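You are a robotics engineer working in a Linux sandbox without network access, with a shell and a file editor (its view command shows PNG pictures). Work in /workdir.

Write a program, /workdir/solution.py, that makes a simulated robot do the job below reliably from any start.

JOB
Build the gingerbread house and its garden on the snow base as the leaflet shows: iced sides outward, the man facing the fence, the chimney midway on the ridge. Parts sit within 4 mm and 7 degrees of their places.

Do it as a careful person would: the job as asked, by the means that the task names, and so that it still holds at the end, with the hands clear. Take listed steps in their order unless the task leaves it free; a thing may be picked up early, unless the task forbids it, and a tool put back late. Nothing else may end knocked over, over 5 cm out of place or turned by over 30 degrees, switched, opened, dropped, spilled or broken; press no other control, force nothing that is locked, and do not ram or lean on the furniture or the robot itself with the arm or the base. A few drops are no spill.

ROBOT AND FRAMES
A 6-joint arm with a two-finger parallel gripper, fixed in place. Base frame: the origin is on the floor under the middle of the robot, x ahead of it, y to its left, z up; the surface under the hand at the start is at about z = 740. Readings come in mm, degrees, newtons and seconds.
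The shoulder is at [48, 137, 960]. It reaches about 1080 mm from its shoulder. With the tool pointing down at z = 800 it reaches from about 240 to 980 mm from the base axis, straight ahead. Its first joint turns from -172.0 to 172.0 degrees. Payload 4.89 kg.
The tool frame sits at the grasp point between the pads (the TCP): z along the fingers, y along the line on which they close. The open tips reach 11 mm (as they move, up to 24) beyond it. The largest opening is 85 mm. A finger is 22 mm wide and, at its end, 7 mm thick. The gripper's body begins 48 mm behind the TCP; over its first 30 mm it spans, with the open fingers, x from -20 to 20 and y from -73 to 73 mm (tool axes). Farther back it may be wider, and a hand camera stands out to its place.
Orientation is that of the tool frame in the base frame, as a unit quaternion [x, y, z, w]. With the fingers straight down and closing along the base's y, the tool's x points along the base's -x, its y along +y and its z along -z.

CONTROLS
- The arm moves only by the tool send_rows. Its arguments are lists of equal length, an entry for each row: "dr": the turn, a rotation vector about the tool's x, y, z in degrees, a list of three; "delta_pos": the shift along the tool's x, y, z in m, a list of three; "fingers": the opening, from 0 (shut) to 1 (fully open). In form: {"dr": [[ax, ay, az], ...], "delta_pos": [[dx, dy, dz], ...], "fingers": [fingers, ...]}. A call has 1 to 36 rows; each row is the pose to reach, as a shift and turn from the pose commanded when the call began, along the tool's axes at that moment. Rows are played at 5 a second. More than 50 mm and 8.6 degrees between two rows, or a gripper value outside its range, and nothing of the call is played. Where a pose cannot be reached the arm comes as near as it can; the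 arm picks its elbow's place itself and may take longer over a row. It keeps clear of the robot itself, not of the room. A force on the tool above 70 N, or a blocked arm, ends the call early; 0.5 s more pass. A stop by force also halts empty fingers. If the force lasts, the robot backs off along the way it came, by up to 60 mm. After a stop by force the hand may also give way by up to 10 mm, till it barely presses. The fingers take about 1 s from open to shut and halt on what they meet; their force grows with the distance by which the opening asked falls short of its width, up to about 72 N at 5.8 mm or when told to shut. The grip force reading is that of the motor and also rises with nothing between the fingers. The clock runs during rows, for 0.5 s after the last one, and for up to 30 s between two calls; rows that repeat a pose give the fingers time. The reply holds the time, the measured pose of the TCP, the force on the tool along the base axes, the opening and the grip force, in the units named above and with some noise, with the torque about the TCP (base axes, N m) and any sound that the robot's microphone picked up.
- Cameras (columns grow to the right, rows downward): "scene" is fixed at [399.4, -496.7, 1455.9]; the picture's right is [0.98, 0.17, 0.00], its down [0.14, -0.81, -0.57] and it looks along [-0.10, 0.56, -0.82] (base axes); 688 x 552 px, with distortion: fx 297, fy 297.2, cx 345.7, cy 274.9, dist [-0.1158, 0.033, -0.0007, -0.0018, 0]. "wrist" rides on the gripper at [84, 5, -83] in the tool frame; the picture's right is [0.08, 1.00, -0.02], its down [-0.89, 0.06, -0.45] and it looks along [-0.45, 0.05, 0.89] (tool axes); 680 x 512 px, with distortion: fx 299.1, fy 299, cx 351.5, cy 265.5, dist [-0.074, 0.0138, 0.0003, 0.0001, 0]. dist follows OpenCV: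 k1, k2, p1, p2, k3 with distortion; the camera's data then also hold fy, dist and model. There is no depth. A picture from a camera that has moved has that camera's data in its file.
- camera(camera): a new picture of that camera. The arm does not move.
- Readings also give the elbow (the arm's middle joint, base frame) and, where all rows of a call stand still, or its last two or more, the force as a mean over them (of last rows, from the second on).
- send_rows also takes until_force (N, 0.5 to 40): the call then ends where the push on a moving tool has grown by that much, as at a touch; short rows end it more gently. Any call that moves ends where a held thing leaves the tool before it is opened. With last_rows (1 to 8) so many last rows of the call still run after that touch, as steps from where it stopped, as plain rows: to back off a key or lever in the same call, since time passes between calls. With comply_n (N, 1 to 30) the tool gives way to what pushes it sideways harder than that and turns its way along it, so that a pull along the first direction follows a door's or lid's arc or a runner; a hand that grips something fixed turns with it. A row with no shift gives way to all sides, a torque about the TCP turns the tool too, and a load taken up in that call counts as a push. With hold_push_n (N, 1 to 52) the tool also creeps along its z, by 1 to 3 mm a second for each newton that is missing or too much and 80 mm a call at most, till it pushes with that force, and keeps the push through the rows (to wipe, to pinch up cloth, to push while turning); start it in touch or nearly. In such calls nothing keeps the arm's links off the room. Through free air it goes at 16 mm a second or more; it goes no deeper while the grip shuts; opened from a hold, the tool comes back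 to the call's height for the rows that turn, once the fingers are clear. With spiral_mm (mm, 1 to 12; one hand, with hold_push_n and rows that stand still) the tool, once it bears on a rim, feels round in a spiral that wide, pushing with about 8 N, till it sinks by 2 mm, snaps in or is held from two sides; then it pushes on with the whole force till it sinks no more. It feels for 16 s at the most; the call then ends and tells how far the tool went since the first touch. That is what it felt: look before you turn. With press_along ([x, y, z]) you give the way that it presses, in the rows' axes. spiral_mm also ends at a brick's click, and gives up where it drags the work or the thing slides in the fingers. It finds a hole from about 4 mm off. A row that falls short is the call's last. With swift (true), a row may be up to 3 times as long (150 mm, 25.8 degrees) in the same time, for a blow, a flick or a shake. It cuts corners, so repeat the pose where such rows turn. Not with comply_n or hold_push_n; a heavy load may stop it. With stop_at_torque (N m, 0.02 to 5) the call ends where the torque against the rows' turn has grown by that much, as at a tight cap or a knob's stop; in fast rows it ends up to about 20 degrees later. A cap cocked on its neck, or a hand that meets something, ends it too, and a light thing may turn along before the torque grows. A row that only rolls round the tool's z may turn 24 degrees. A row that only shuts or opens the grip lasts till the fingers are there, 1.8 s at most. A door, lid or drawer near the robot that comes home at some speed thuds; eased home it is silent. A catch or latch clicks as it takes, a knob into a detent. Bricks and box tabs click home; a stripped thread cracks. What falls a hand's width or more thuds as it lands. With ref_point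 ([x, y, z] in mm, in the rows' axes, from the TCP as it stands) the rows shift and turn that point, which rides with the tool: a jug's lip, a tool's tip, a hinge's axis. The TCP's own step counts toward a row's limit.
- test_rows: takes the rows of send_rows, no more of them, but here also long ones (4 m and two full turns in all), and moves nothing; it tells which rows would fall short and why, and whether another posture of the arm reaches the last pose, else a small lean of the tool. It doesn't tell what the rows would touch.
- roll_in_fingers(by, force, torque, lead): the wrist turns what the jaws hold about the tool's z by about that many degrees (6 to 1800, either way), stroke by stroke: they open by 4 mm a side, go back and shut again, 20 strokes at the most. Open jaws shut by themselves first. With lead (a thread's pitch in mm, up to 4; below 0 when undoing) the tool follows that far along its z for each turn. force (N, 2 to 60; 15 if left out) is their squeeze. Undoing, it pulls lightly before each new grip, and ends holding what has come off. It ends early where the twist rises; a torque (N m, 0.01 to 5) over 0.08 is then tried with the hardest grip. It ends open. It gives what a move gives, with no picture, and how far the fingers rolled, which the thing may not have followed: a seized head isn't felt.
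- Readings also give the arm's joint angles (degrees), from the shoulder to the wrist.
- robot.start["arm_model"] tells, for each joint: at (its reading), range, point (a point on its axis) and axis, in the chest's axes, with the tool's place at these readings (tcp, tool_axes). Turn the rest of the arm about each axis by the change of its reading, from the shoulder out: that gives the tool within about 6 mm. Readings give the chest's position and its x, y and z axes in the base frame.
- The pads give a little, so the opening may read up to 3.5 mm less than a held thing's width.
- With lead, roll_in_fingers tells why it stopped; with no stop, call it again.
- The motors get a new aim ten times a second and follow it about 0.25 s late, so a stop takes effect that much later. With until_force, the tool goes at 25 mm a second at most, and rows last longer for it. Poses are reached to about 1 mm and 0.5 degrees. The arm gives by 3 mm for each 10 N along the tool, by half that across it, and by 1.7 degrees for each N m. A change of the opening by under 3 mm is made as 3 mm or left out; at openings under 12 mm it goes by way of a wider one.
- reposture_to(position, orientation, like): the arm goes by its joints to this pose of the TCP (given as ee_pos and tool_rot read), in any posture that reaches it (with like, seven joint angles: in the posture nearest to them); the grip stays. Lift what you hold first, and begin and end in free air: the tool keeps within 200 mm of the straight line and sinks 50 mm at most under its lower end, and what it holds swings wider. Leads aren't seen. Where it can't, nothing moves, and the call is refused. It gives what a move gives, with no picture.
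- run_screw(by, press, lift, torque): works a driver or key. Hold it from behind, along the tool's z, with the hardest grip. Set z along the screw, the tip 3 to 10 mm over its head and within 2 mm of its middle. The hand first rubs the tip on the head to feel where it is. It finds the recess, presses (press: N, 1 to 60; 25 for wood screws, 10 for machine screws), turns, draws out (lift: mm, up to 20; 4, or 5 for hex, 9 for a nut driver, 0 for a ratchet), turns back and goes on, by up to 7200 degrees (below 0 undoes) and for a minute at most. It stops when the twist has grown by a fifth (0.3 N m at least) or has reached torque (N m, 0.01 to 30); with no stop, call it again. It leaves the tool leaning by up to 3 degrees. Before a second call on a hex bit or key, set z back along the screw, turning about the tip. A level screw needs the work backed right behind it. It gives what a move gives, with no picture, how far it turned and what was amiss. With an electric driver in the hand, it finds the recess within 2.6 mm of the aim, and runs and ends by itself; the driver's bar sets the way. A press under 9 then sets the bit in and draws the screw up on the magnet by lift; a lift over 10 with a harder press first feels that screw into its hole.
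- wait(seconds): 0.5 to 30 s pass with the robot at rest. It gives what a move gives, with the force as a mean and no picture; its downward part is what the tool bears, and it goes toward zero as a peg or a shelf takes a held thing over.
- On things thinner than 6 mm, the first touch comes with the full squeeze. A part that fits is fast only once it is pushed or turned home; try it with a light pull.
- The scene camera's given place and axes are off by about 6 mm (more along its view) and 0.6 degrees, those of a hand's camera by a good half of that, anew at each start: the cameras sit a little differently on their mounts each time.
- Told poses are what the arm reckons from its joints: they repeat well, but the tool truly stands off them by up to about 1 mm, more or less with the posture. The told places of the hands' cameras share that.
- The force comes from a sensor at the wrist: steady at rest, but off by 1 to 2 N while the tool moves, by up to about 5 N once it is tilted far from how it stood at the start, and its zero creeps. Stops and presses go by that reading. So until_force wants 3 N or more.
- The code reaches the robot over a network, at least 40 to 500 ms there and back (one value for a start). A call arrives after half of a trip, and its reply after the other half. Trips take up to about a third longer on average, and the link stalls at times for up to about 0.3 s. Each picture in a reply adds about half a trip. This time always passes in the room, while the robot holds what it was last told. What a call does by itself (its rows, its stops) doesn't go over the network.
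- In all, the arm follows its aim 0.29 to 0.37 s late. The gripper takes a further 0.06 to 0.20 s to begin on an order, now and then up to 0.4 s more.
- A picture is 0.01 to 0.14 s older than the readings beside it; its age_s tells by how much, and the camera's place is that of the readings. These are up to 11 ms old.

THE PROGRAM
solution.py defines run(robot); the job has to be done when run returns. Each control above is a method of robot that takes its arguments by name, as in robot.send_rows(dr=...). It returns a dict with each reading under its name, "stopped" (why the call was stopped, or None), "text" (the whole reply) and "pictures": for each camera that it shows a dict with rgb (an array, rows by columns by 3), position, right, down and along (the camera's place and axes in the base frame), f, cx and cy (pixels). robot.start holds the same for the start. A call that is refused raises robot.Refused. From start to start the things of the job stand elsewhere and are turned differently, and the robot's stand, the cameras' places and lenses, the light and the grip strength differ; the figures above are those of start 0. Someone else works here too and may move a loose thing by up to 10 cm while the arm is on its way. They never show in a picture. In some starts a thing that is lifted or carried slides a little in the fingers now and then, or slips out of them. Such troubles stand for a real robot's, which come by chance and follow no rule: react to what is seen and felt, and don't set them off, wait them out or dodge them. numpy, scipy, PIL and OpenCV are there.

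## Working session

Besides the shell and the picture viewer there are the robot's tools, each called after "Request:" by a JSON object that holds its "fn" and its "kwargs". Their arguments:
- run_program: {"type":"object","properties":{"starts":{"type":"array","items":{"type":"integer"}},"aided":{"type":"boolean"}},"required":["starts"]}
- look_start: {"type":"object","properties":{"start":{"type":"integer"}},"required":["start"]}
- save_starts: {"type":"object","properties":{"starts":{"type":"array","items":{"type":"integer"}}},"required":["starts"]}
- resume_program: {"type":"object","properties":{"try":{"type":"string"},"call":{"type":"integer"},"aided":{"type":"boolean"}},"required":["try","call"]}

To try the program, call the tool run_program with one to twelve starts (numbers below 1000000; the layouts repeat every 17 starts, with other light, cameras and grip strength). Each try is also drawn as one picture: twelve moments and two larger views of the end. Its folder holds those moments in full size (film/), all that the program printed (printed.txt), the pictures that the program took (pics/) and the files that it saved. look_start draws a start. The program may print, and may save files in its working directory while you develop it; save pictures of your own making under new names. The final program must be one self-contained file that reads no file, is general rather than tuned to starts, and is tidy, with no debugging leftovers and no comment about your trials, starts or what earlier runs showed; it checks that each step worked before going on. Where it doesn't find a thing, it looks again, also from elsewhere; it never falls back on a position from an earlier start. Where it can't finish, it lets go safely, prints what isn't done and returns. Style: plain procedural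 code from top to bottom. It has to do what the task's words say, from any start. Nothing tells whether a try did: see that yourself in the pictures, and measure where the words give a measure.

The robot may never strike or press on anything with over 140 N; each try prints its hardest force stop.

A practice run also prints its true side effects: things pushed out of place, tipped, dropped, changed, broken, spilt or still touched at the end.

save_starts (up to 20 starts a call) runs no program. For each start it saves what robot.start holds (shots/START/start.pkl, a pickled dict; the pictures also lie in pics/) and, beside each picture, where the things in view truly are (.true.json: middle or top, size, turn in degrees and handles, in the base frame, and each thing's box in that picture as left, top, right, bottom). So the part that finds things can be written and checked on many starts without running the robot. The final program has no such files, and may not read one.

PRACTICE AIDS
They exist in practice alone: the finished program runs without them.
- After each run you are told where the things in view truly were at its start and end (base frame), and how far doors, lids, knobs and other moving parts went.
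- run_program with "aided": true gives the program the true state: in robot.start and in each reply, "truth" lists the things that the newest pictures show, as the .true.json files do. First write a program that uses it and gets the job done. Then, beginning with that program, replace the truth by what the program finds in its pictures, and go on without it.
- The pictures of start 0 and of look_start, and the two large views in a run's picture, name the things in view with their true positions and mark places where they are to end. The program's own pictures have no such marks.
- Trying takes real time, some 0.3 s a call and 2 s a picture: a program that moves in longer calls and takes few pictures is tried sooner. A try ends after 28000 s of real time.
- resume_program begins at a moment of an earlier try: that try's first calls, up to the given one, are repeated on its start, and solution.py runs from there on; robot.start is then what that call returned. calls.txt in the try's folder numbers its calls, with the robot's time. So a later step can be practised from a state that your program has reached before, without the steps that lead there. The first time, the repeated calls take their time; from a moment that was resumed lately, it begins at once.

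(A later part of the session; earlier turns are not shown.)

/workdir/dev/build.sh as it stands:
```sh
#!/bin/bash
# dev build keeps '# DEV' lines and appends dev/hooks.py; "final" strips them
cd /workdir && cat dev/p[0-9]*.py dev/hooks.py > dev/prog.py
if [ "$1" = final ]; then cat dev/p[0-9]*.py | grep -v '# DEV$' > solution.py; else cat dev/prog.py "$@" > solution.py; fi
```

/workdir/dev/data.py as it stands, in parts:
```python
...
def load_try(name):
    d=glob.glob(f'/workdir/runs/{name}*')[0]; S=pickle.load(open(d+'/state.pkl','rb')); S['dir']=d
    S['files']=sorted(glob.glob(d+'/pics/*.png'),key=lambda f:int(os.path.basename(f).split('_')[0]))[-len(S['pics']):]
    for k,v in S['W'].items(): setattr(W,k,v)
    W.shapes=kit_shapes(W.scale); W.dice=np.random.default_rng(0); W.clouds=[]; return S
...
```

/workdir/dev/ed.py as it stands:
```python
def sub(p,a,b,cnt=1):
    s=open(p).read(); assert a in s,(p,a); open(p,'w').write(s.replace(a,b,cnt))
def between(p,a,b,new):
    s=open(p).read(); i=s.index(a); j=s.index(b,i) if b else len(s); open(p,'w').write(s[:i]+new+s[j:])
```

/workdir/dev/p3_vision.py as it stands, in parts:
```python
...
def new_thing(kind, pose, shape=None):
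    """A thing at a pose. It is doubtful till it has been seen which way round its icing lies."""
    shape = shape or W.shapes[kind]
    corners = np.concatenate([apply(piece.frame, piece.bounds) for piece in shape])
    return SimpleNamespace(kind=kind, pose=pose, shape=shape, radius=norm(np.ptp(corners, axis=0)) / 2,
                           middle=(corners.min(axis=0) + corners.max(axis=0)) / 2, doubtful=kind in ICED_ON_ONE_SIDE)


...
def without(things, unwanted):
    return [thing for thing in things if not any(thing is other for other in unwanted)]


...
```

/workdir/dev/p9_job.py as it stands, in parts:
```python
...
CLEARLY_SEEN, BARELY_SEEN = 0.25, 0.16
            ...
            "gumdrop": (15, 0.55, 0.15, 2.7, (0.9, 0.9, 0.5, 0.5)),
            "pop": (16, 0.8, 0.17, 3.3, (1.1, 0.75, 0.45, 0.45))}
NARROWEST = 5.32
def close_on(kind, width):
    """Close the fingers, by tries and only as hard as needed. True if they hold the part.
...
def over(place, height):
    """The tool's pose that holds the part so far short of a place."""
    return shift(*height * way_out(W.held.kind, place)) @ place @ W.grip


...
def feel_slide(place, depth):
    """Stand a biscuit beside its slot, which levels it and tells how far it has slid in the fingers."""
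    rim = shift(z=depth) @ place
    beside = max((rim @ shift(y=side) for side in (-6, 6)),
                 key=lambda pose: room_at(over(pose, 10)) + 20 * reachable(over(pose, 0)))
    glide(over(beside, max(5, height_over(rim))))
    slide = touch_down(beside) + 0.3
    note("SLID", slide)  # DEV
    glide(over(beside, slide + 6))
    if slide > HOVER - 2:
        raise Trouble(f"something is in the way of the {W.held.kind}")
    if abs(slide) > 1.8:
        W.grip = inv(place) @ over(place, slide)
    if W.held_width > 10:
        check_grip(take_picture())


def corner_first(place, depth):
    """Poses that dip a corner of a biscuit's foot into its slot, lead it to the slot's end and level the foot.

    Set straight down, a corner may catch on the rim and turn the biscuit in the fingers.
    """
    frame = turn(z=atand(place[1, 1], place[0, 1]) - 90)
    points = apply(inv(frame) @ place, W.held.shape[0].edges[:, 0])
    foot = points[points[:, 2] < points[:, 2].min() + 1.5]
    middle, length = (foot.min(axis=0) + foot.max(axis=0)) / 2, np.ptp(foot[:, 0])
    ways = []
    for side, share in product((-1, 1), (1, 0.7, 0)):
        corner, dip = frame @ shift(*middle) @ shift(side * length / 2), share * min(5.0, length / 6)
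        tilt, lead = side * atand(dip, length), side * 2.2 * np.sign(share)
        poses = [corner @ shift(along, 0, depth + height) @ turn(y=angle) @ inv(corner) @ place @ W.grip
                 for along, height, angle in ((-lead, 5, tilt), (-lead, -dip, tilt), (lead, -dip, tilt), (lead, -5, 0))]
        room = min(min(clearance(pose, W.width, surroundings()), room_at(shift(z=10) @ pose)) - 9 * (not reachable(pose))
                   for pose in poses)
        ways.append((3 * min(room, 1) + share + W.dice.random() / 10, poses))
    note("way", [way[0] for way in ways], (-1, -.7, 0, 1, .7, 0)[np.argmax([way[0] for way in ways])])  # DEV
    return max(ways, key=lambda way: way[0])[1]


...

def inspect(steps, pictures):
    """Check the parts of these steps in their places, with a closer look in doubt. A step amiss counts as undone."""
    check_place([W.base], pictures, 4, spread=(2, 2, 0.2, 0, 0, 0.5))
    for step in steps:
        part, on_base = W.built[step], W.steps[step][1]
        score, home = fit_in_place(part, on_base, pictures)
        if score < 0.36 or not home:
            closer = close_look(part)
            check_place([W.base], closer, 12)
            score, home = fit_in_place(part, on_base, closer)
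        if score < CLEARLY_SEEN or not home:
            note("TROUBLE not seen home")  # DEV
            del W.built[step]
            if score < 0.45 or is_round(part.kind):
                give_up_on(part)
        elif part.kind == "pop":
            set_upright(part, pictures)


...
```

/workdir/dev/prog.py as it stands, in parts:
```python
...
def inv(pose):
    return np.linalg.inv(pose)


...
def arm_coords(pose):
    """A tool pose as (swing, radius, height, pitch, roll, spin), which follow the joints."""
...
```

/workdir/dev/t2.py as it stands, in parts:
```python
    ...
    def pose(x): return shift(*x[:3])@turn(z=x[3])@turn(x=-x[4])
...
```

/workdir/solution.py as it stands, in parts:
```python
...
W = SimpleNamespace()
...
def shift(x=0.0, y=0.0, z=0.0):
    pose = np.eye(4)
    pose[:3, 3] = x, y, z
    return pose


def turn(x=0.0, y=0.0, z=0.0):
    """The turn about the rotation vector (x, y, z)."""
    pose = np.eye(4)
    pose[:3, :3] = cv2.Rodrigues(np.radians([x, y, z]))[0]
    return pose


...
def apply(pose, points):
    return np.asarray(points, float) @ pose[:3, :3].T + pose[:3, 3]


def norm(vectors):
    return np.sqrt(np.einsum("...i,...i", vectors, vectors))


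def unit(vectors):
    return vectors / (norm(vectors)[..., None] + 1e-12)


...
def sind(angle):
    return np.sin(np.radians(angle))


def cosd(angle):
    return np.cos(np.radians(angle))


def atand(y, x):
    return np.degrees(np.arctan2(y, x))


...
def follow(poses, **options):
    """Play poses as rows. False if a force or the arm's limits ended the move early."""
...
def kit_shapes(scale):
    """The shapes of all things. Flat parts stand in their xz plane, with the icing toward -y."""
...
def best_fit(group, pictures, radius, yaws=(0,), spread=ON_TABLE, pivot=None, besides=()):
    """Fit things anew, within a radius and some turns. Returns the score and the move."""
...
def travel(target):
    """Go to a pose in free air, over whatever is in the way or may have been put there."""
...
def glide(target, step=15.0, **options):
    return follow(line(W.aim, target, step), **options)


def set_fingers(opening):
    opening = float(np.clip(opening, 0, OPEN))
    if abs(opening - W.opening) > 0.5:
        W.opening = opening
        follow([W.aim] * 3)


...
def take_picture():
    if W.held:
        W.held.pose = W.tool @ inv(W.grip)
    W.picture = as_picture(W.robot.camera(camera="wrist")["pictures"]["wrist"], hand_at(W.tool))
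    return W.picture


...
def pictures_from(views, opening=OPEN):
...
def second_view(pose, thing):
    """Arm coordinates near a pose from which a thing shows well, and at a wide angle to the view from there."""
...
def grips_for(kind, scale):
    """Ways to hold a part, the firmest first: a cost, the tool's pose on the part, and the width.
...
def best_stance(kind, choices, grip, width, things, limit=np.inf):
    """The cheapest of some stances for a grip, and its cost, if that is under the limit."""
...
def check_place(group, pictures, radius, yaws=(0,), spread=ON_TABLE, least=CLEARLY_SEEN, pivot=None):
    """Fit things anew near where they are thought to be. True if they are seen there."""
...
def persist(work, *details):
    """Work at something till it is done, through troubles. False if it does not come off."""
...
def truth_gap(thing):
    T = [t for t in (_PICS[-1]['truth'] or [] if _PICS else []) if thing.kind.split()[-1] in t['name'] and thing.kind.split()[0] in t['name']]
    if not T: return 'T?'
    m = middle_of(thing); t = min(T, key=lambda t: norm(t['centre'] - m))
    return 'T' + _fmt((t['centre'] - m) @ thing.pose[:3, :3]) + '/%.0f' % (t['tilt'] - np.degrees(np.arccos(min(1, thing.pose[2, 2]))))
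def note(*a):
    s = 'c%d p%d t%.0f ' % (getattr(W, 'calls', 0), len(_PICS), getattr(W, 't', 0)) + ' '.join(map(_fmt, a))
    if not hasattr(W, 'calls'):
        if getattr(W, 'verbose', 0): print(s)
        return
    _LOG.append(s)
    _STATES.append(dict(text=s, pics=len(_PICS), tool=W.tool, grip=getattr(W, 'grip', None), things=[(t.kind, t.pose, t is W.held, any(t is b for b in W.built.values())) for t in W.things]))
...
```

```bash
cd /workdir/dev && cat > x20.py <<'E'


_R = np.random.default_rng(5)
def set_upright(pop, pictures): pass
def lean_of(pop):
    pictures = [take_picture()] + pictures_from([second_view(W.aim, pop)], W.opening)
    check_place([W.base], pictures, 4, spread=(2, 2, 0.2, 0, 0, 0.5))
    ball = new_thing(pop.kind, pop.pose, pop.shape[:1])
    score, move = best_fit([ball], pictures, 8, spread=(3, 3, 1, 0, 0, 0), besides=[pop])
    return move[:2, 3]
def cage_at(pop, angle, offset):
    frame = shift(*offset) @ shift(*pop.pose[:3, 3]) @ turn(z=angle - 90)
    choices = [(0, frame @ turn(z=half)) for half in (0, 180)]; cages = []
    for firmness, grip, width in grips_for(pop.kind, W.scale)[:150]:
        stance, cost = best_stance(pop.kind, choices, grip, width + 12, without(W.things, [pop]), min([c[0] for c in cages], default=99) - firmness)
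        cages += [] if stance is None else [(firmness + cost, stance @ grip)]
    return min(cages, key=lambda cage: cage[0])[1] if cages else None
def trial(step, variant):
    pop = W.built[step]; width = 22 * W.scale; yaw = atand(W.base.pose[1, 0], W.base.pose[0, 0])
    lean = getattr(pop, 'lean', np.zeros(2))
    if norm(lean) < 3.3:
        a = yaw + 45 + 90 * _R.integers(4); cage = cage_at(pop, a, 6 * np.array([cosd(a), sind(a)]))
        if cage is None: return True
        travel(cage @ shift(z=-45)); set_fingers(width + 24)
        if glide(cage, until_force=4): set_fingers(width + 4); set_fingers(width + 24)
        glide(cage @ shift(z=-45)); lean = lean_of(pop)
        if norm(lean) < 3.3: return True
    before = truth_gap(pop); a = atand(lean[1], lean[0]); goal = -0.6 * unit(lean)
    if variant == 3: a = yaw + 90 * np.round((a - yaw) / 90)
    u = np.array([cosd(a), sind(a)]); cross = (lean - goal) - u * ((lean - goal) @ u)
    cage = cage_at(pop, a, goal + cross)
    if cage is None: pop.lean = np.zeros(2); return True
    travel(cage @ shift(z=-45)); set_fingers(width + 20)
    if glide(cage, until_force=4):
        if variant == 0: seq = (1.5, 20)
        elif variant == 1: seq = (0.7, 4, 20)
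        elif variant == 2: seq = (-0.5, 3, 20)
        else:
            for count in range(8):
                W.opening = width - 0.5 - 0.15 * count; follow([cage] * 4)
                if W.squeeze > 0.35: break
                set_fingers(width + 3 + count * .618 % 1)
            note('pinch', count, W.squeeze, width - W.width)
            cage = shift(*-cross) @ cage; glide(cage, 1); seq = (3, 20)
        for play in seq: set_fingers(width + play); note('play', play, W.width - width, W.squeeze)
    glide(cage @ shift(z=-45)); pop.lean = lean_of(pop)
    note('TRIAL', variant, lean, before, pop.lean, truth_gap(pop), np.degrees(np.arccos(-cage[2, 2])))
    return True
def build():
    global _R; _R = np.random.default_rng(int(abs(W.base.pose[0, 3]) * 100))
    for step in (14, 15):
        if persist(do_step, step):
            for k in range(16): persist(trial, step, k % 4)
E
cd .. && dev/build.sh dev/x20.py && python3 -c "import ast;ast.parse(open('solution.py').read())" && grep -n "def new_thing" -A8 dev/p2_shapes.py dev/p3_vision.py | head -12
```

```text
dev/p3_vision.py:5:def new_thing(kind, pose, shape=None):
dev/p3_vision.py-6-    """A thing at a pose. It is doubtful till it has been seen which way round its icing lies."""
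dev/p3_vision.py-7-    shape = shape or W.shapes[kind]
dev/p3_vision.py-8-    corners = np.concatenate([apply(piece.frame, piece.bounds) for piece in shape])
dev/p3_vision.py-9-    return SimpleNamespace(kind=kind, pose=pose, shape=shape, radius=norm(np.ptp(corners, axis=0)) / 2,
dev/p3_vision.py-10-                           middle=(corners.min(axis=0) + corners.max(axis=0)) / 2, doubtful=kind in ICED_ON_ONE_SIDE)
dev/p3_vision.py-11-
dev/p3_vision.py-12-
dev/p3_vision.py-13-def middle_of(thing):
```

Request:
{"fn": "run_program", "kwargs": {"starts": [247,249,252], "aided": true}}

```text
start 247: the program ran to its end; ended at 1556 s after 804 calls; force stops 0; side effects: none; picture: runs/038_start247/film.png
truly, at the start (base frame, mm): snow base middle [691.0, 259.0, 741.0], turned -78.0 degrees; window gable middle [831.0, 503.0, 792.0], turned 56.0 degrees; door gable middle [801.0, 523.0, 792.0], turned 56.0 degrees; side wall middle [772.0, 543.0, 769.0], turned 56.0 degrees; roof panel middle [604.0, 485.0, 743.0], turned -110.0 degrees; lower tree half middle [812.0, 16.0, 770.0], turned 92.0 degrees; upper tree half middle [814.0, -69.0, 769.0], turned -88.0 degrees; biscuit fence middle [740.0, 14.0, 757.0], turned 92.0 degrees; cake pop middle [881.0, -160.0, 740.0], turned 90.0 degrees; side wall middle [742.0, 563.0, 769.0], turned -124.0 degrees; roof panel middle [594.0, -129.0, 743.0], turned 103.0 degrees; lower tree half middle [776.0, 15.0, 770.0], turned 92.0 degrees; upper tree half middle [779.0, -70.0, 769.0], turned -88.0 degrees; biscuit fence middle [704.0, 12.0, 757.0], turned 92.0 degrees; cake pop middle [827.0, -190.0, 740.0], turned -152.0 degrees; gingerbread man middle [743.0, -71.0, 771.0], turned 92.0 degrees
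truly, at the end (base frame, mm): snow base middle [691.0, 259.0, 741.0], turned -78.0 degrees; window gable middle [831.0, 503.0, 792.0], turned 56.0 degrees; door gable middle [801.0, 523.0, 792.0], turned 56.0 degrees; side wall middle [772.0, 543.0, 769.0], turned 56.0 degrees; roof panel middle [604.0, 485.0, 743.0], turned -110.0 degrees; lower tree half middle [812.0, 16.0, 770.0], turned 92.0 degrees; upper tree half middle [814.0, -69.0, 769.0], turned -88.0 degrees; biscuit fence middle [740.0, 14.0, 757.0], turned 92.0 degrees; cake pop middle [622.0, 342.0, 769.0], turned -21.0 degrees; side wall middle [742.0, 563.0, 769.0], turned -124.0 degrees; roof panel middle [594.0, -129.0, 743.0], turned 103.0 degrees; lower tree half middle [776.0, 15.0, 770.0], turned 92.0 degrees; upper tree half middle [779.0, -70.0, 769.0], turned -88.0 degrees; biscuit fence middle [704.0, 12.0, 757.0], turned 92.0 degrees; cake pop middle [637.0, 292.0, 769.0], turned 1.0 degrees; gingerbread man middle [743.0, -71.0, 771.0], turned 92.0 degrees
Not in place: window gable, side wall, side wall, door gable, roof, roof, chimney, lower tree, lower tree, upper tree, upper tree, purple gumdrop, yellow gumdrop, red gumdrop, man, fence, fence
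real 1369 cpu 79 troubles 0

start 249: the program ran to its end; ended at 1450 s after 805 calls; force stops 0; side effects: none; picture: runs/038_start249/film.png
truly, at the start (base frame, mm): snow base middle [629.0, 275.0, 746.0], turned -81.0 degrees; window gable middle [748.0, 543.0, 801.0], turned 91.0 degrees; door gable middle [709.0, 542.0, 801.0], turned 91.0 degrees; side wall middle [670.0, 541.0, 777.0], turned 91.0 degrees; roof panel middle [474.0, 597.0, 748.0], turned 101.0 degrees; lower tree half middle [751.0, 65.0, 778.0], turned 96.0 degrees; upper tree half middle [761.0, -27.0, 777.0], turned -84.0 degrees; biscuit fence middle [673.0, 57.0, 763.0], turned 96.0 degrees; cake pop middle [889.0, -111.0, 744.0], turned -152.0 degrees; side wall middle [631.0, 541.0, 777.0], turned 91.0 degrees; roof panel middle [407.0, -17.0, 748.0], turned -5.0 degrees; lower tree half middle [712.0, 61.0, 778.0], turned 96.0 degrees; upper tree half middle [722.0, -32.0, 777.0], turned -84.0 degrees; biscuit fence middle [634.0, 53.0, 763.0], turned 96.0 degrees; cake pop middle [712.0, -169.0, 744.0], turned 170.0 degrees; gingerbread man middle [683.0, -36.0, 779.0], turned 96.0 degrees
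truly, at the end (base frame, mm): snow base middle [629.0, 275.0, 746.0], turned -81.0 degrees; window gable middle [748.0, 543.0, 801.0], turned 91.0 degrees; door gable middle [709.0, 542.0, 801.0], turned 91.0 degrees; side wall middle [670.0, 541.0, 777.0], turned 91.0 degrees; roof panel middle [474.0, 597.0, 748.0], turned 101.0 degrees; lower tree half middle [751.0, 65.0, 778.0], turned 96.0 degrees; upper tree half middle [761.0, -27.0, 777.0], turned -84.0 degrees; biscuit fence middle [673.0, 57.0, 763.0], turned 96.0 degrees; cake pop middle [559.0, 369.0, 777.0], turned 5.0 degrees; side wall middle [631.0, 541.0, 777.0], turned 91.0 degrees; roof panel middle [407.0, -17.0, 748.0], turned -5.0 degrees; lower tree half middle [712.0, 61.0, 778.0], turned 96.0 degrees; upper tree half middle [722.0, -32.0, 777.0], turned -84.0 degrees; biscuit fence middle [634.0, 53.0, 763.0], turned 96.0 degrees; cake pop middle [573.0, 315.0, 777.0], turned 7.0 degrees; gingerbread man middle [683.0, -36.0, 779.0], turned 96.0 degrees
Not in place: window gable, side wall, side wall, door gable, roof, roof, chimney, lower tree, lower tree, upper tree, upper tree, purple gumdrop, yellow gumdrop, red gumdrop, man, fence, fence
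real 1227 cpu 68 troubles 0

start 252: the program ran to its end; ended at 1256 s after 740 calls; force stops 0; side effects: none; picture: runs/038_start252/film.png
truly, at the start (base frame, mm): snow base middle [641.0, 232.0, 742.0], turned -96.0 degrees; window gable middle [773.0, 482.0, 792.0], turned 89.0 degrees; door gable middle [808.0, 482.0, 792.0], turned 89.0 degrees; side wall middle [738.0, 483.0, 770.0], turned 89.0 degrees; roof panel middle [503.0, 500.0, 744.0], turned -162.0 degrees; lower tree half middle [762.0, -7.0, 770.0], turned 88.0 degrees; upper tree half middle [759.0, -90.0, 770.0], turned -92.0 degrees; biscuit fence middle [692.0, -4.0, 758.0], turned 88.0 degrees; cake pop middle [659.0, -257.0, 741.0], turned -6.0 degrees; side wall middle [703.0, 484.0, 770.0], turned 89.0 degrees; roof panel middle [556.0, -58.0, 744.0], turned -102.0 degrees; lower tree half middle [727.0, -6.0, 770.0], turned 88.0 degrees; upper tree half middle [724.0, -89.0, 770.0], turned -92.0 degrees; biscuit fence middle [656.0, -3.0, 758.0], turned 88.0 degrees; cake pop middle [602.0, -190.0, 741.0], turned -61.0 degrees; gingerbread man middle [689.0, -88.0, 771.0], turned 88.0 degrees
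truly, at the end (base frame, mm): snow base middle [641.0, 232.0, 742.0], turned -96.0 degrees; window gable middle [773.0, 482.0, 792.0], turned 89.0 degrees; door gable middle [808.0, 482.0, 792.0], turned 89.0 degrees; side wall middle [738.0, 483.0, 770.0], turned 89.0 degrees; roof panel middle [503.0, 500.0, 744.0], turned -162.0 degrees; biscuit fence middle [692.0, -4.0, 758.0], turned 88.0 degrees; cake pop middle [601.0, 279.0, 770.0], turned 161.0 degrees; side wall middle [703.0, 484.0, 770.0], turned 89.0 degrees; roof panel middle [556.0, -58.0, 744.0], turned -102.0 degrees; biscuit fence middle [656.0, -3.0, 758.0], turned 88.0 degrees; cake pop middle [603.0, 331.0, 770.0], turned -18.0 degrees; gingerbread man middle [689.0, -88.0, 771.0], turned 88.0 degrees; biscuit chimney middle [654.0, 599.0, 753.0], turned 29.0 degrees; yellow gumdrop middle [331.0, -121.0, 745.0], turned 144.0 degrees; purple gumdrop middle [447.0, -93.0, 745.0], turned 87.0 degrees; wall rack middle [755.0, 483.0, 740.0], turned -91.0 degrees
Not in place: window gable, side wall, side wall, door gable, roof, roof, chimney, lower tree, lower tree, upper tree, upper tree, purple gumdrop, yellow gumdrop, red gumdrop, man, fence, fence
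real 1102 cpu 70 troubles 0
```

```bash
cd /workdir && python3 - <<'E'
import glob,re,numpy as np
for v in range(4):
    out=[]
    for f in sorted(glob.glob('runs/038*/log.txt')):
        for l in open(f):
            if f' TRIAL {v} ' in l:
                t=re.findall(r'\]/(-?\d+)',l); out.append('>'.join(x.replace('-','') for x in t))
        out.append('|')
    print(v,' '.join(out))
E
grep -hE " (TRIAL 3|pinch)" runs/038*/log.txt | cut -d' ' -f4- | head -20
```

```text
0 7>2 5>2 5>0 5>2 7>1 7>7 7>1 7>5 | 6>0 6>1 6>0 6>1 6>1 6>1 5>3 6>2 | 6>3 6>5 7>7 7>7 6>5 6>3 6>0 7>0 |
1 7>0 7>0 7>1 7>2 7>0 7>0 7>1 5>1 | 6>0 6>5 6>0 6>0 6>0 6>4 5>0 6>1 | 6>0 5>1 7>0 7>7 5>0 6>1 6>0 7>1 |
2 7>1 7>0 7>7 7>0 7>7 7>0 7>7 7>1 | 6>0 5>1 6>2 6>0 6>1 4>0 6>2 6>2 | 6>0 6>0 7>0 7>2 6>0 6>0 7>0 7>5 |
3 7>5 7>5 7>5 7>0 7>0 7>0 7>0 7>5 | 6>2 6>0 6>0 6>0 6>1 6>5 6>1 6>2 | 6>2 7>0 7>1 7>1 6>0 6>6 7>0 5>5 |
pinch 4 0.90 1.28
TRIAL 3 [-3.0 -4.9] T[-2.5 2.4 -1.7]/7 [-3.8 -0.7] T[-1.2 2.4 -1.5]/5 0.00
pinch 7 0.00 -3.62
TRIAL 3 [-4.7 3.0] T[0.9 2.6 -1.5]/7 [-1.2 3.9] T[1.9 1.3 -1.6]/5 0.00
pinch 4 0.50 1.28
TRIAL 3 [-2.9 -4.8] T[-2.7 2.1 -1.8]/7 [2.9 -3.8] T[-1.9 -1.5 -1.5]/5 0.00
pinch 5 0.70 0.88
TRIAL 3 [4.8 -3.2] T[-1.6 -2.5 -1.7]/7 [-0.2 -0.4] T[-1.0 0.5 -1.5]/-0 0.00
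pinch 4 0.90 1.28
TRIAL 3 [4.7 -3.1] T[-0.6 -2.5 -1.4]/7 [-0.4 -0.7] T[-1.6 0.7 -1.3]/-0 0.00
pinch 3 0.50 1.28
TRIAL 3 [3.1 3.7] T[1.9 -0.5 -1.4]/7 [0.4 -0.6] T[-0.9 -0.4 -1.6]/-0 0.00
pinch 4 0.70 1.28
TRIAL 3 [-2.8 -5.0] T[-3.1 0.6 -1.7]/7 [0.5 -0.1] T[-0.3 -0.4 -1.5]/-0 0.00
pinch 7 0.10 -2.72
TRIAL 3 [-4.7 2.6] T[-0.1 3.1 -1.5]/7 [-0.5 3.6] T[0.9 0.9 -1.7]/5 0.00
pinch 2 0.40 1.27
TRIAL 3 [4.7 -3.4] T[2.2 3.0 0.4]/6 [-1.4 0.3] T[-0.7 -0.8 0.2]/2 0.00
pinch 5 0.40 0.77
TRIAL 3 [-3.9 2.9] T[-2.4 -1.7 0.2]/6 [0.7 0.3] T[0.1 0.9 0.0]/0 0.00
```

```bash
cd /workdir/dev && python3 - <<'E'
from ed import *
between('p9_job.py','def set_upright(pop, pictures):','def inspect(steps, pictures):','''def cage_for(pop, lean):
    """A tool pose that has the fingers round a leaning pop's ball, and what is left of the lean once they close.

    They close along the lean if there is room for that, or else along a side of the square hole.
    """
    choices, cages = [], []
    for extra, way in ((0, unit(lean)), (9, W.base.pose[:2, 0]), (9, W.base.pose[:2, 1])):
        left = 1.1 * (lean - way * (lean @ way))
        foot = shift(*left - 0.1 * lean) @ shift(*pop.pose[:3, 3])
        choices.append(([(extra, foot @ turn(z=atand(way[1], way[0]) + side)) for side in (-90, 90)], left))
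    for (poses, left), (firmness, grip, width) in product(choices, grips_for(pop.kind, W.scale)[:150]):
        limit = min((cage[0] for cage in cages), default=np.inf) - firmness
        stance, cost = best_stance(pop.kind, poses, grip, width + 12, without(W.things, [pop]), limit)
        cages += [] if stance is None else [(firmness + cost, stance @ grip, left)]
    return cages[-1][1:] if cages else (None, lean)


def set_upright(pop, pictures):
    """Tip a pop that leans in its hole back onto its flat foot; pushed slowly, it would roll off sideways."""
    ball, width = new_thing(pop.kind, pop.pose, pop.shape[:1]), 22 * W.scale
    for _ in range(5):
        score, move = best_fit([ball], pictures, 8, spread=(3, 3, 1, 0, 0, 0), besides=[pop])
        note("lean", score, move[:2, 3], truth_gap(pop))  # DEV
        if score < CLEARLY_SEEN or norm(move[:2, 3]) < 2.4:
            return
        cage, left = cage_for(pop, move[:2, 3])
        if cage is None:
            return
        note("UPRIGHT", arm_coords(cage)[3:], left)  # DEV
        travel(cage @ shift(z=-45))
        set_fingers(width + 20)
        if glide(cage, until_force=4):
            if norm(left) < 1:
                set_fingers(width + 0.7)
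            elif close_on("touch", width):
                glide(shift(*-left) @ cage, 1)
            set_fingers(width + 4)
            set_fingers(width + 20)
        glide(W.aim @ shift(z=-45))
        pictures = [take_picture()] + pictures_from([second_view(W.aim, pop)], W.opening)


''')
sub('p9_job.py','''            "pop": (16, 0.8, 0.17, 3.3, (1.1, 0.75, 0.45, 0.45))}''','''            "pop": (16, 0.8, 0.17, 3.3, (1.1, 0.75, 0.45, 0.45)),
            "touch": (12, 0.6, 0.15, 2.4, (0.4, 0.4, 0.4, 0.4))}''')
E
cat ed.py; grep -n "def inspect" -B3 p9_job.py
```

```text
def sub(p,a,b,cnt=1):
    s=open(p).read(); assert a in s,(p,a); open(p,'w').write(s.replace(a,b,cnt))
def between(p,a,b,new):
    s=open(p).read(); i=s.index(a); j=s.index(b,i) if b else len(s); open(p,'w').write(s[:i]+new+s[j:])
557-        pictures = [take_picture()] + pictures_from([second_view(W.aim, pop)], W.opening)
558-
559-
560:def inspect(steps, pictures):
```

```bash
cd /workdir && sed -n '/^c196 /,/^c350 /p' runs/037_start248/log.txt | grep -vE " (closing|check) " | cut -d' ' -f1,4- | cut -c1-130 | head -50; echo; sed -n '/^c220 /,/^c248 /p' runs/037_start253/log.txt | grep -vE " (closing) " | cut -d' ' -f1,4- | cut -c1-130 | head -14
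```

```text
c220 left [0.1 0.2 -2.1 0.1 -0.1 -0.0] [0.8 0.4 3.7]
c220 SLID -1.77
c221 way (4.09 3.70 3.07 -2.36 0.73 3.05) -1
c225 dipped [-0.1 1.2 0.5]
c227 at end [2.1 0.9 1.5]
c229 levelled [-0.5 1.3 0.5]
c231 left [-0.0 0.0 -1.8 -0.1 0.0 -0.1] [1.2 0.7 3.8]
c240 check base 0.66 [0.2 -0.1 -0.1 0.0 0.0 -0.1]
c240 placed side wall 0.66 5.57 6.18 T[2.8 0.7 4.9]/6 (0.46 0.66 0.56)
c248 check base 0.73 [-0.2 -0.0 0.1 0.1 0.1 0.1]
```

```bash
cd /workdir && awk '{c=substr($1,2)+0} c>=186 && c<=350' runs/037_start248/log.txt | grep -vE " (closing|check) " | cut -d' ' -f1,2,4- | cut -c1-130 | head -56; echo; awk '{c=substr($1,2)+0} c>=182 && c<=220' runs/037_start253/log.txt | grep -vE " (closing|check) " | cut -d' ' -f1,2,4- | cut -c1-130
```

```text
c186 p51 placed side wall 0.71 1.04 0.31 T[-1.0 -1.2 -1.0]/0 (0.71 0.59 0.60)
c186 p51 == door gable 3.36 [6.8 0.0 73.0] [8.3 12.3 -57.2] [-10.8 -10.5 136.3] 6.65
c191 p53 before T[-2.1 -0.5 0.8]/-0
c211 p53 gripped 6.65 6.40 3.50 [0.2 -0.4 -0.2 -0.2 0.0 0.2]
c215 p54 in hand 6.40 3.60 T[-1.2 -0.1 1.0]/-0
c218 p54 left [0.2 0.9 -1.6 0.1 -0.0 -0.0] [-1.0 -0.3 0.0]
c218 p54 SLID -1.26
c219 p54 way (4.03 3.74 3.00 4.01 3.77 3.06) -1
c223 p54 dipped [-0.3 0.4 0.1]
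c225 p54 at end [0.1 0.8 0.3]
c227 p54 levelled [-0.8 0.5 0.1]
c229 p54 left [-0.2 -0.1 -1.2 0.2 -0.2 -0.0] [-1.0 0.3 4.2]
c237 p57 placed door gable 0.55 5.18 5.22 T[-2.9 -0.1 4.2]/5 (0.41 0.55 0.34)
c245 p61 placed door gable 0.68 4.95 4.80 T[-2.5 0.5 4.7]/5 (0.68 0.57 0.36)
c245 p61 TROUBLE not seen home
c245 p61 == door gable 2.71 [0.0 0.0 73.0] [-3.1 -3.6 133.2] [0.1 -0.0 130.7] 6.65
c251 p63 before T[0.8 -0.0 2.1]/0
c265 p63 gripped 6.65 6.40 3.50 [0.3 -0.2 0.2 -0.1 0.3 -0.1]
c269 p64 in hand 6.40 4.00 T[5.1 -0.1 -3.1]/5
c272 p64 left [-0.3 -0.1 4.5 -0.0 -0.0 -0.3] [0.2 0.4 0.2]
c272 p64 SLID 4.79
c273 p64 way (4.06 3.74 3.10 4.10 3.77 3.07) 1
c279 p64 left [0.1 -0.2 -2.9 0.1 0.0 -0.2] [0.2 1.1 0.9]
c279 p64 SLID -2.60
c280 p64 way (4.07 3.74 3.01 4.07 3.75 3.03) 1
c284 p64 dipped [-1.5 0.5 1.9]
c286 p64 at end [-0.5 0.3 -0.4]
c288 p64 levelled [-0.3 0.1 -0.3]
c290 p64 left [0.5 0.2 -1.8 -0.1 0.0 0.2] [-0.6 0.3 4.4]
c298 p67 placed door gable 0.55 8.44 6.88 T[7.3 0.5 5.4]/7 (0.36 0.55 0.27)
c306 p71 placed door gable 0.56 8.60 6.80 T[7.9 0.9 5.4]/7 (0.31 0.56 0.24)
c306 p71 TROUBLE not seen home
c306 p71 == door gable 2.72 [0.0 0.0 73.0] [-4.3 -5.2 132.8] [0.2 -0.1 130.8] 6.65
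c312 p73 before T[0.3 -0.0 1.1]/0
c324 p73 gripped 6.65 6.40 3.60 [-0.0 -0.3 -0.7 0.1 -0.1 0.1]
c328 p74 in hand 6.40 3.40 T[0.4 -0.2 1.4]/1
c331 p74 left [0.1 0.3 -1.4 0.3 -0.0 0.1] [0.0 0.3 0.0]
c331 p74 SLID -1.11
c332 p74 way (4.05 3.79 3.09 4.04 3.76 3.03) -1
c336 p74 dipped [-0.2 0.2 0.5]
c338 p74 at end [0.9 0.2 0.4]
c340 p74 levelled [0.1 -0.1 0.0]
c342 p74 left [0.2 0.3 -2.1 0.2 -0.1 0.1] [0.1 -0.1 1.5]
c350 p77 placed door gable 0.63 1.45 0.35 T[1.3 -0.4 -0.9]/-0 (0.63 0.55 0.55)
c350 p77 == roof 2.84 [0.0 -4.7 10.7] [-0.1 -0.1 -19.7] [-32.9 -24.2 -122.1] 20.91

c182 p45 placed side wall 0.85 1.48 1.26 T[0.3 -0.6 -0.1]/-0 (0.85 0.70 0.70)
c182 p45 == side wall 3.34 [5.7 0.0 35.2] [6.9 13.6 -63.4] [15.0 0.9 -3.5] 7.43
c187 p47 before T[-0.4 0.3 1.6]/-0
c213 p47 gripped 7.43 7.20 2.60 [0.3 0.5 -0.3 0.0 -0.1 0.2]
c217 p48 in hand 7.20 1.90 T[-0.5 1.4 1.5]/-0
c220 p48 left [0.1 0.2 -2.1 0.1 -0.1 -0.0] [0.8 0.4 3.7]
c220 p48 SLID -1.77
```

```bash
cd /workdir/dev && python3 - <<'E'
from ed import *
sub('p9_job.py','''    if abs(slide) > 1.8:
        W.grip = inv(place) @ over(place, slide)
''','''    W.grip = inv(place) @ over(place, slide)
''')
sub('p9_job.py','''        poses = [corner @ shift(along, 0, depth + height) @ turn(y=angle) @ inv(corner) @ place @ W.grip
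                 for along, height, angle in ((-lead, 5, tilt), (-lead, -dip, tilt), (lead, -dip, tilt), (lead, -5, 0))]
''','''        stages = (-lead, 5, tilt), (-lead, -dip, tilt), (lead, -dip, tilt), (lead, -0.65 * depth, -0.2 * tilt)
        poses = [corner @ shift(along, 0, depth + height) @ turn(y=angle) @ inv(corner) @ place @ W.grip
                 for along, height, angle in stages]
''')
E
cat drops.py; cd ..; for n in 249 250 252 254; do grep -E " (SLID|dipped|at end|levelled|left|REPLY|==) " runs/037_start$n/log.txt | awk '/ == /{k=$5} k=="fence"||k=="man"' | cut -d' ' -f1,4- | cut -c1-70 | sed 's/\[[^]]*\] \[/[/' | tr '\n' ';' | cut -c1-1000; echo; done
```

```text
# forced drops
_D = SimpleNamespace(rows=None, seen=set(), step=None, rng=None, mode=0, t0=_time.time())
_follow, _pick, _do_step = follow, pick, do_step
def do_step(step):
    _D.step = step; return _do_step(step)
def pick(plan):
    _D.rows = None; _pick(plan)
    if _D.step is not None and _D.step not in _D.seen:
        _D.seen.add(_D.step)
        if _D.step in _D.steps: _D.rows = int(_D.rng.uniform(0, 1) * 16)
def follow(poses, **options):
    if _D.rows is not None and W.held and not options and len(poses) > 6:
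        n = min(_D.rows, len(poses) - 5); _D.rows = None; some = poses[:n + 3]; rows = [inv(W.aim) @ p for p in some]; o = W.opening
        take_reading(W.robot.send_rows(dr=[rotvec(r).tolist() for r in rows], delta_pos=[(r[:3, 3] / 1000).tolist() for r in rows], fingers=[o / 85] * n + [min(85, max(12.5, o + 6)) / 85] * 3))
        track_aim(some[-1]); _follow([W.aim] * 3); note("DROP", W.held.kind, n, len(poses), W.tool[2, 3] - W.table); return False
    return _follow(poses, **options)
def find_all(kinds, pictures, _f=find_all):
    return _f(kinds, pictures) if len(kinds) > 1 or _D.__dict__.setdefault('far%s' % _D.step, W.calls) == W.calls else False
def build(_b=build):
    _D.rng = np.random.default_rng(int(abs(W.base.pose[0, 3]) * 100)); _D.steps = _D.rng.choice(11, 3, replace=False); _b()
c728 == man 1.57 [-0.1 -0.3 -111.5] [-0.1 -0.1 85.7] 7.;c750 left [-0.3 -0.1 -0.1];c750 SLID 0.68;c755 dipped [0.1 0.4 1.4];c757 at end [-1.5 0.8 0.6];c759 levelled [0.8 0.4 -1.0];c761 left [-1.0 0.7 5.6];c769 == fence 1.37 [-0.2 -0.0 -13.3] [-0.1 -0.0 12.2] 6;c803 left [-0.4 0.3 -0.4];c803 SLID 0.11;c809 dipped [-0.6 0.2 0.3];c811 at end [-3.6 -1.3 1.1];c813 levelled [-3.1 -0.7 1.9];c815 left [-1.2 1.4 3.1];c823 == fence 1.37 [0.0 -0.1 -14.0] [-0.1 -0.1 -0.6] 66;c857 left [-0.9 -0.3 -0.3];c857 SLID -0.70;c865 left [-0.3 -0.8 2.2];c865 SLID -1.54;c871 dipped [0.5 1.4 0.9];c873 at end [-4.7 1.3 2.0];c875 levelled [-0.4 1.3 0.2];c877 left [-0.2 -3.4 4.2];

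c809 == man 1.57 [-0.1 -0.2 -98.5] [-0.0 -0.0 83.5] 6.7;c829 left [0.5 0.2 1.2];c829 SLID 0.27;c834 dipped [0.3 0.3 0.0];c836 at end [-3.8 0.7 0.3];c838 levelled [-1.6 0.9 -0.4];c840 left [-0.2 -2.4 5.7];c848 == fence 1.53 [-0.1 -0.1 -1.5] [-0.0 -0.0 6.2] 61.;c880 left [0.1 -0.3 1.2];c880 SLID 0.20;c888 left [0.8 -0.1 1.4];c888 SLID -0.32;c894 dipped [-0.1 1.1 2.9];c896 at end [2.8 2.1 1.3];c898 levelled [3.9 1.0 -0.6];c900 left [-0.3 -1.9 6.0];c908 == fence 1.53 [-0.0 -0.2 -1.4] [-0.0 -0.0 -5.0] 61;c942 left [-0.1 -0.1 1.1];c942 SLID -0.05;c948 dipped [-0.3 0.3 0.2];c950 at end [-4.1 1.8 0.7];c952 levelled [-3.3 2.1 0.6];c954 left [0.2 -1.0 5.5];

c713 == man 1.63 [0.1 -0.3 -108.2] [0.0 0.0 98.1] 6.49;c733 left [0.4 -0.3 0.0];c733 SLID -0.34;c738 dipped [-0.1 -0.3 0.6];c740 at end [-1.3 0.3 1.0];c742 levelled [0.3 0.0 -0.3];c744 left [-0.5 -1.1 4.4];c752 == fence 1.69 [-0.0 -0.2 -11.4] [0.0 0.0 23.2] 59.;c786 left [0.3 -1.0 -0.8];c786 SLID 0.15;c794 left [-0.2 -0.2 -0.3];c794 SLID -1.49;c800 dipped [-0.0 0.2 0.7];c802 at end [-1.7 0.7 1.2];c804 levelled [0.4 0.1 0.1];c806 left [0.4 -2.9 2.5];c814 == fence 1.69 [-0.0 -0.1 -10.9] [0.0 0.0 11.9] 59.;c846 left [-0.2 -0.2 -0.3];c846 SLID 0.40;c852 dipped [0.9 0.1 0.6];c854 at end [-1.3 -0.5 1.0];c856 levelled [0.5 -0.3 0.2];c858 left [0.5 -3.0 2.7];

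c804 == man 1.58 [0.0 0.1 -131.3] [0.0 0.0 59.8] 7.22;c842 left [0.4 -0.5 -0.3];c842 SLID 0.18;c849 left [0.9 -0.6 -0.6];c849 SLID 0.28;c856 left [0.7 0.0 -0.6];c856 SLID 0.17;c861 dipped [0.3 0.3 1.3];c863 at end [-1.5 -0.0 1.5];c865 levelled [0.1 0.2 0.8];c867 left [0.6 -1.5 -0.1];c875 == fence 1.36 [-0.0 0.2 -38.1] [0.0 0.0 -19.9] 65.;c917 left [0.8 0.6 -0.4];c917 SLID 0.05;c925 left [0.3 -0.1 -0.6];c925 SLID -1.20;c931 dipped [0.2 0.3 0.1];c933 at end [-2.5 0.8 0.2];c935 levelled [-0.5 0.4 -0.8];c937 left [-0.8 -2.9 3.3];c945 == fence 1.32 [0.0 0.2 -36.5] [0.0 0.0 -30.3] 65.9;c979 left [0.1 0.3 -0.3];c979 SLID -0.10;c987 left [0.4 0.1 1.1];c987 SLID -1.77;c993 dipped [0.4 0.4 0.5];c995 at end [2.7 0.6 1.3];c997 levelled [1.5 0.1 -0.1];c999 left [0.2 2.0 2.3];
```

```bash
cd /workdir && sed -i 's/_D.rng.choice(11, 3, replace=False)/_D.rng.choice(19, 4, replace=False)/' dev/drops.py && dev/build.sh dev/drops.py && python3 -c "import ast;ast.parse(open('solution.py').read())" && cd dev && OMP_NUM_THREADS=1 python3 - <<'E'
from data import *
import time
S=load_try('037_start252'); 
for k,v in S['W'].items(): setattr(W,k,v)
W.shapes=kit_shapes(W.scale); W.held=None; W.opening=W.width=85
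st=[x for x in S['states'] if ' lean ' in x['text']][-2]
W.things=[new_thing(k,p) for k,p,_,_ in st['things'] if k in W.shapes]; W.base=[t for t in W.things if t.kind=='base'][0]
for pop in [t for t in W.things if t.kind=='pop']:
    for a in range(0,360,45):
        lean=apply(W.base.pose,(5*cosd(a),5*sind(a),0))[:2]-W.base.pose[:2,3]; t=time.time(); c,left=cage_for(pop,lean)
        print(a,None if c is None else arm_coords(c)[3:].round(),left,'%.1f'%(time.time()-t))
E
```

```text
0 [14. -6. 22.] [-0. -0.] 0.4
45 [14. -6. 21.] [ 3.87 -0.37] 0.8
90 [14. -6. 21.] [ 5.48 -0.52] 0.8
135 [14. -6. 21.] [ 3.87 -0.37] 0.8
180 [14. -6. 22.] [0. 0.] 0.2
225 [ 0.  0. 20.] [-3.87  0.37] 0.7
270 [ 0.  0. 20.] [-5.48  0.52] 0.6
315 [ 0.  0. 20.] [-3.87  0.37] 0.7
0 [ 0.  0. 24.] [-0. -0.] 0.1
45 [  0.   0. -21.] [ 0. -0.] 0.1
90 [  0.   0. 114.] [ 0. -0.] 0.1
135 [ 0.  0. 69.] [0. 0.] 0.1
180 [ 0.  0. 24.] [0. 0.] 0.1
225 [  0.   0. -21.] [-0.  0.] 0.1
270 [  0.   0. 114.] [-0.  0.] 0.1
315 [ 0.  0. 69.] [-0. -0.] 0.1
```

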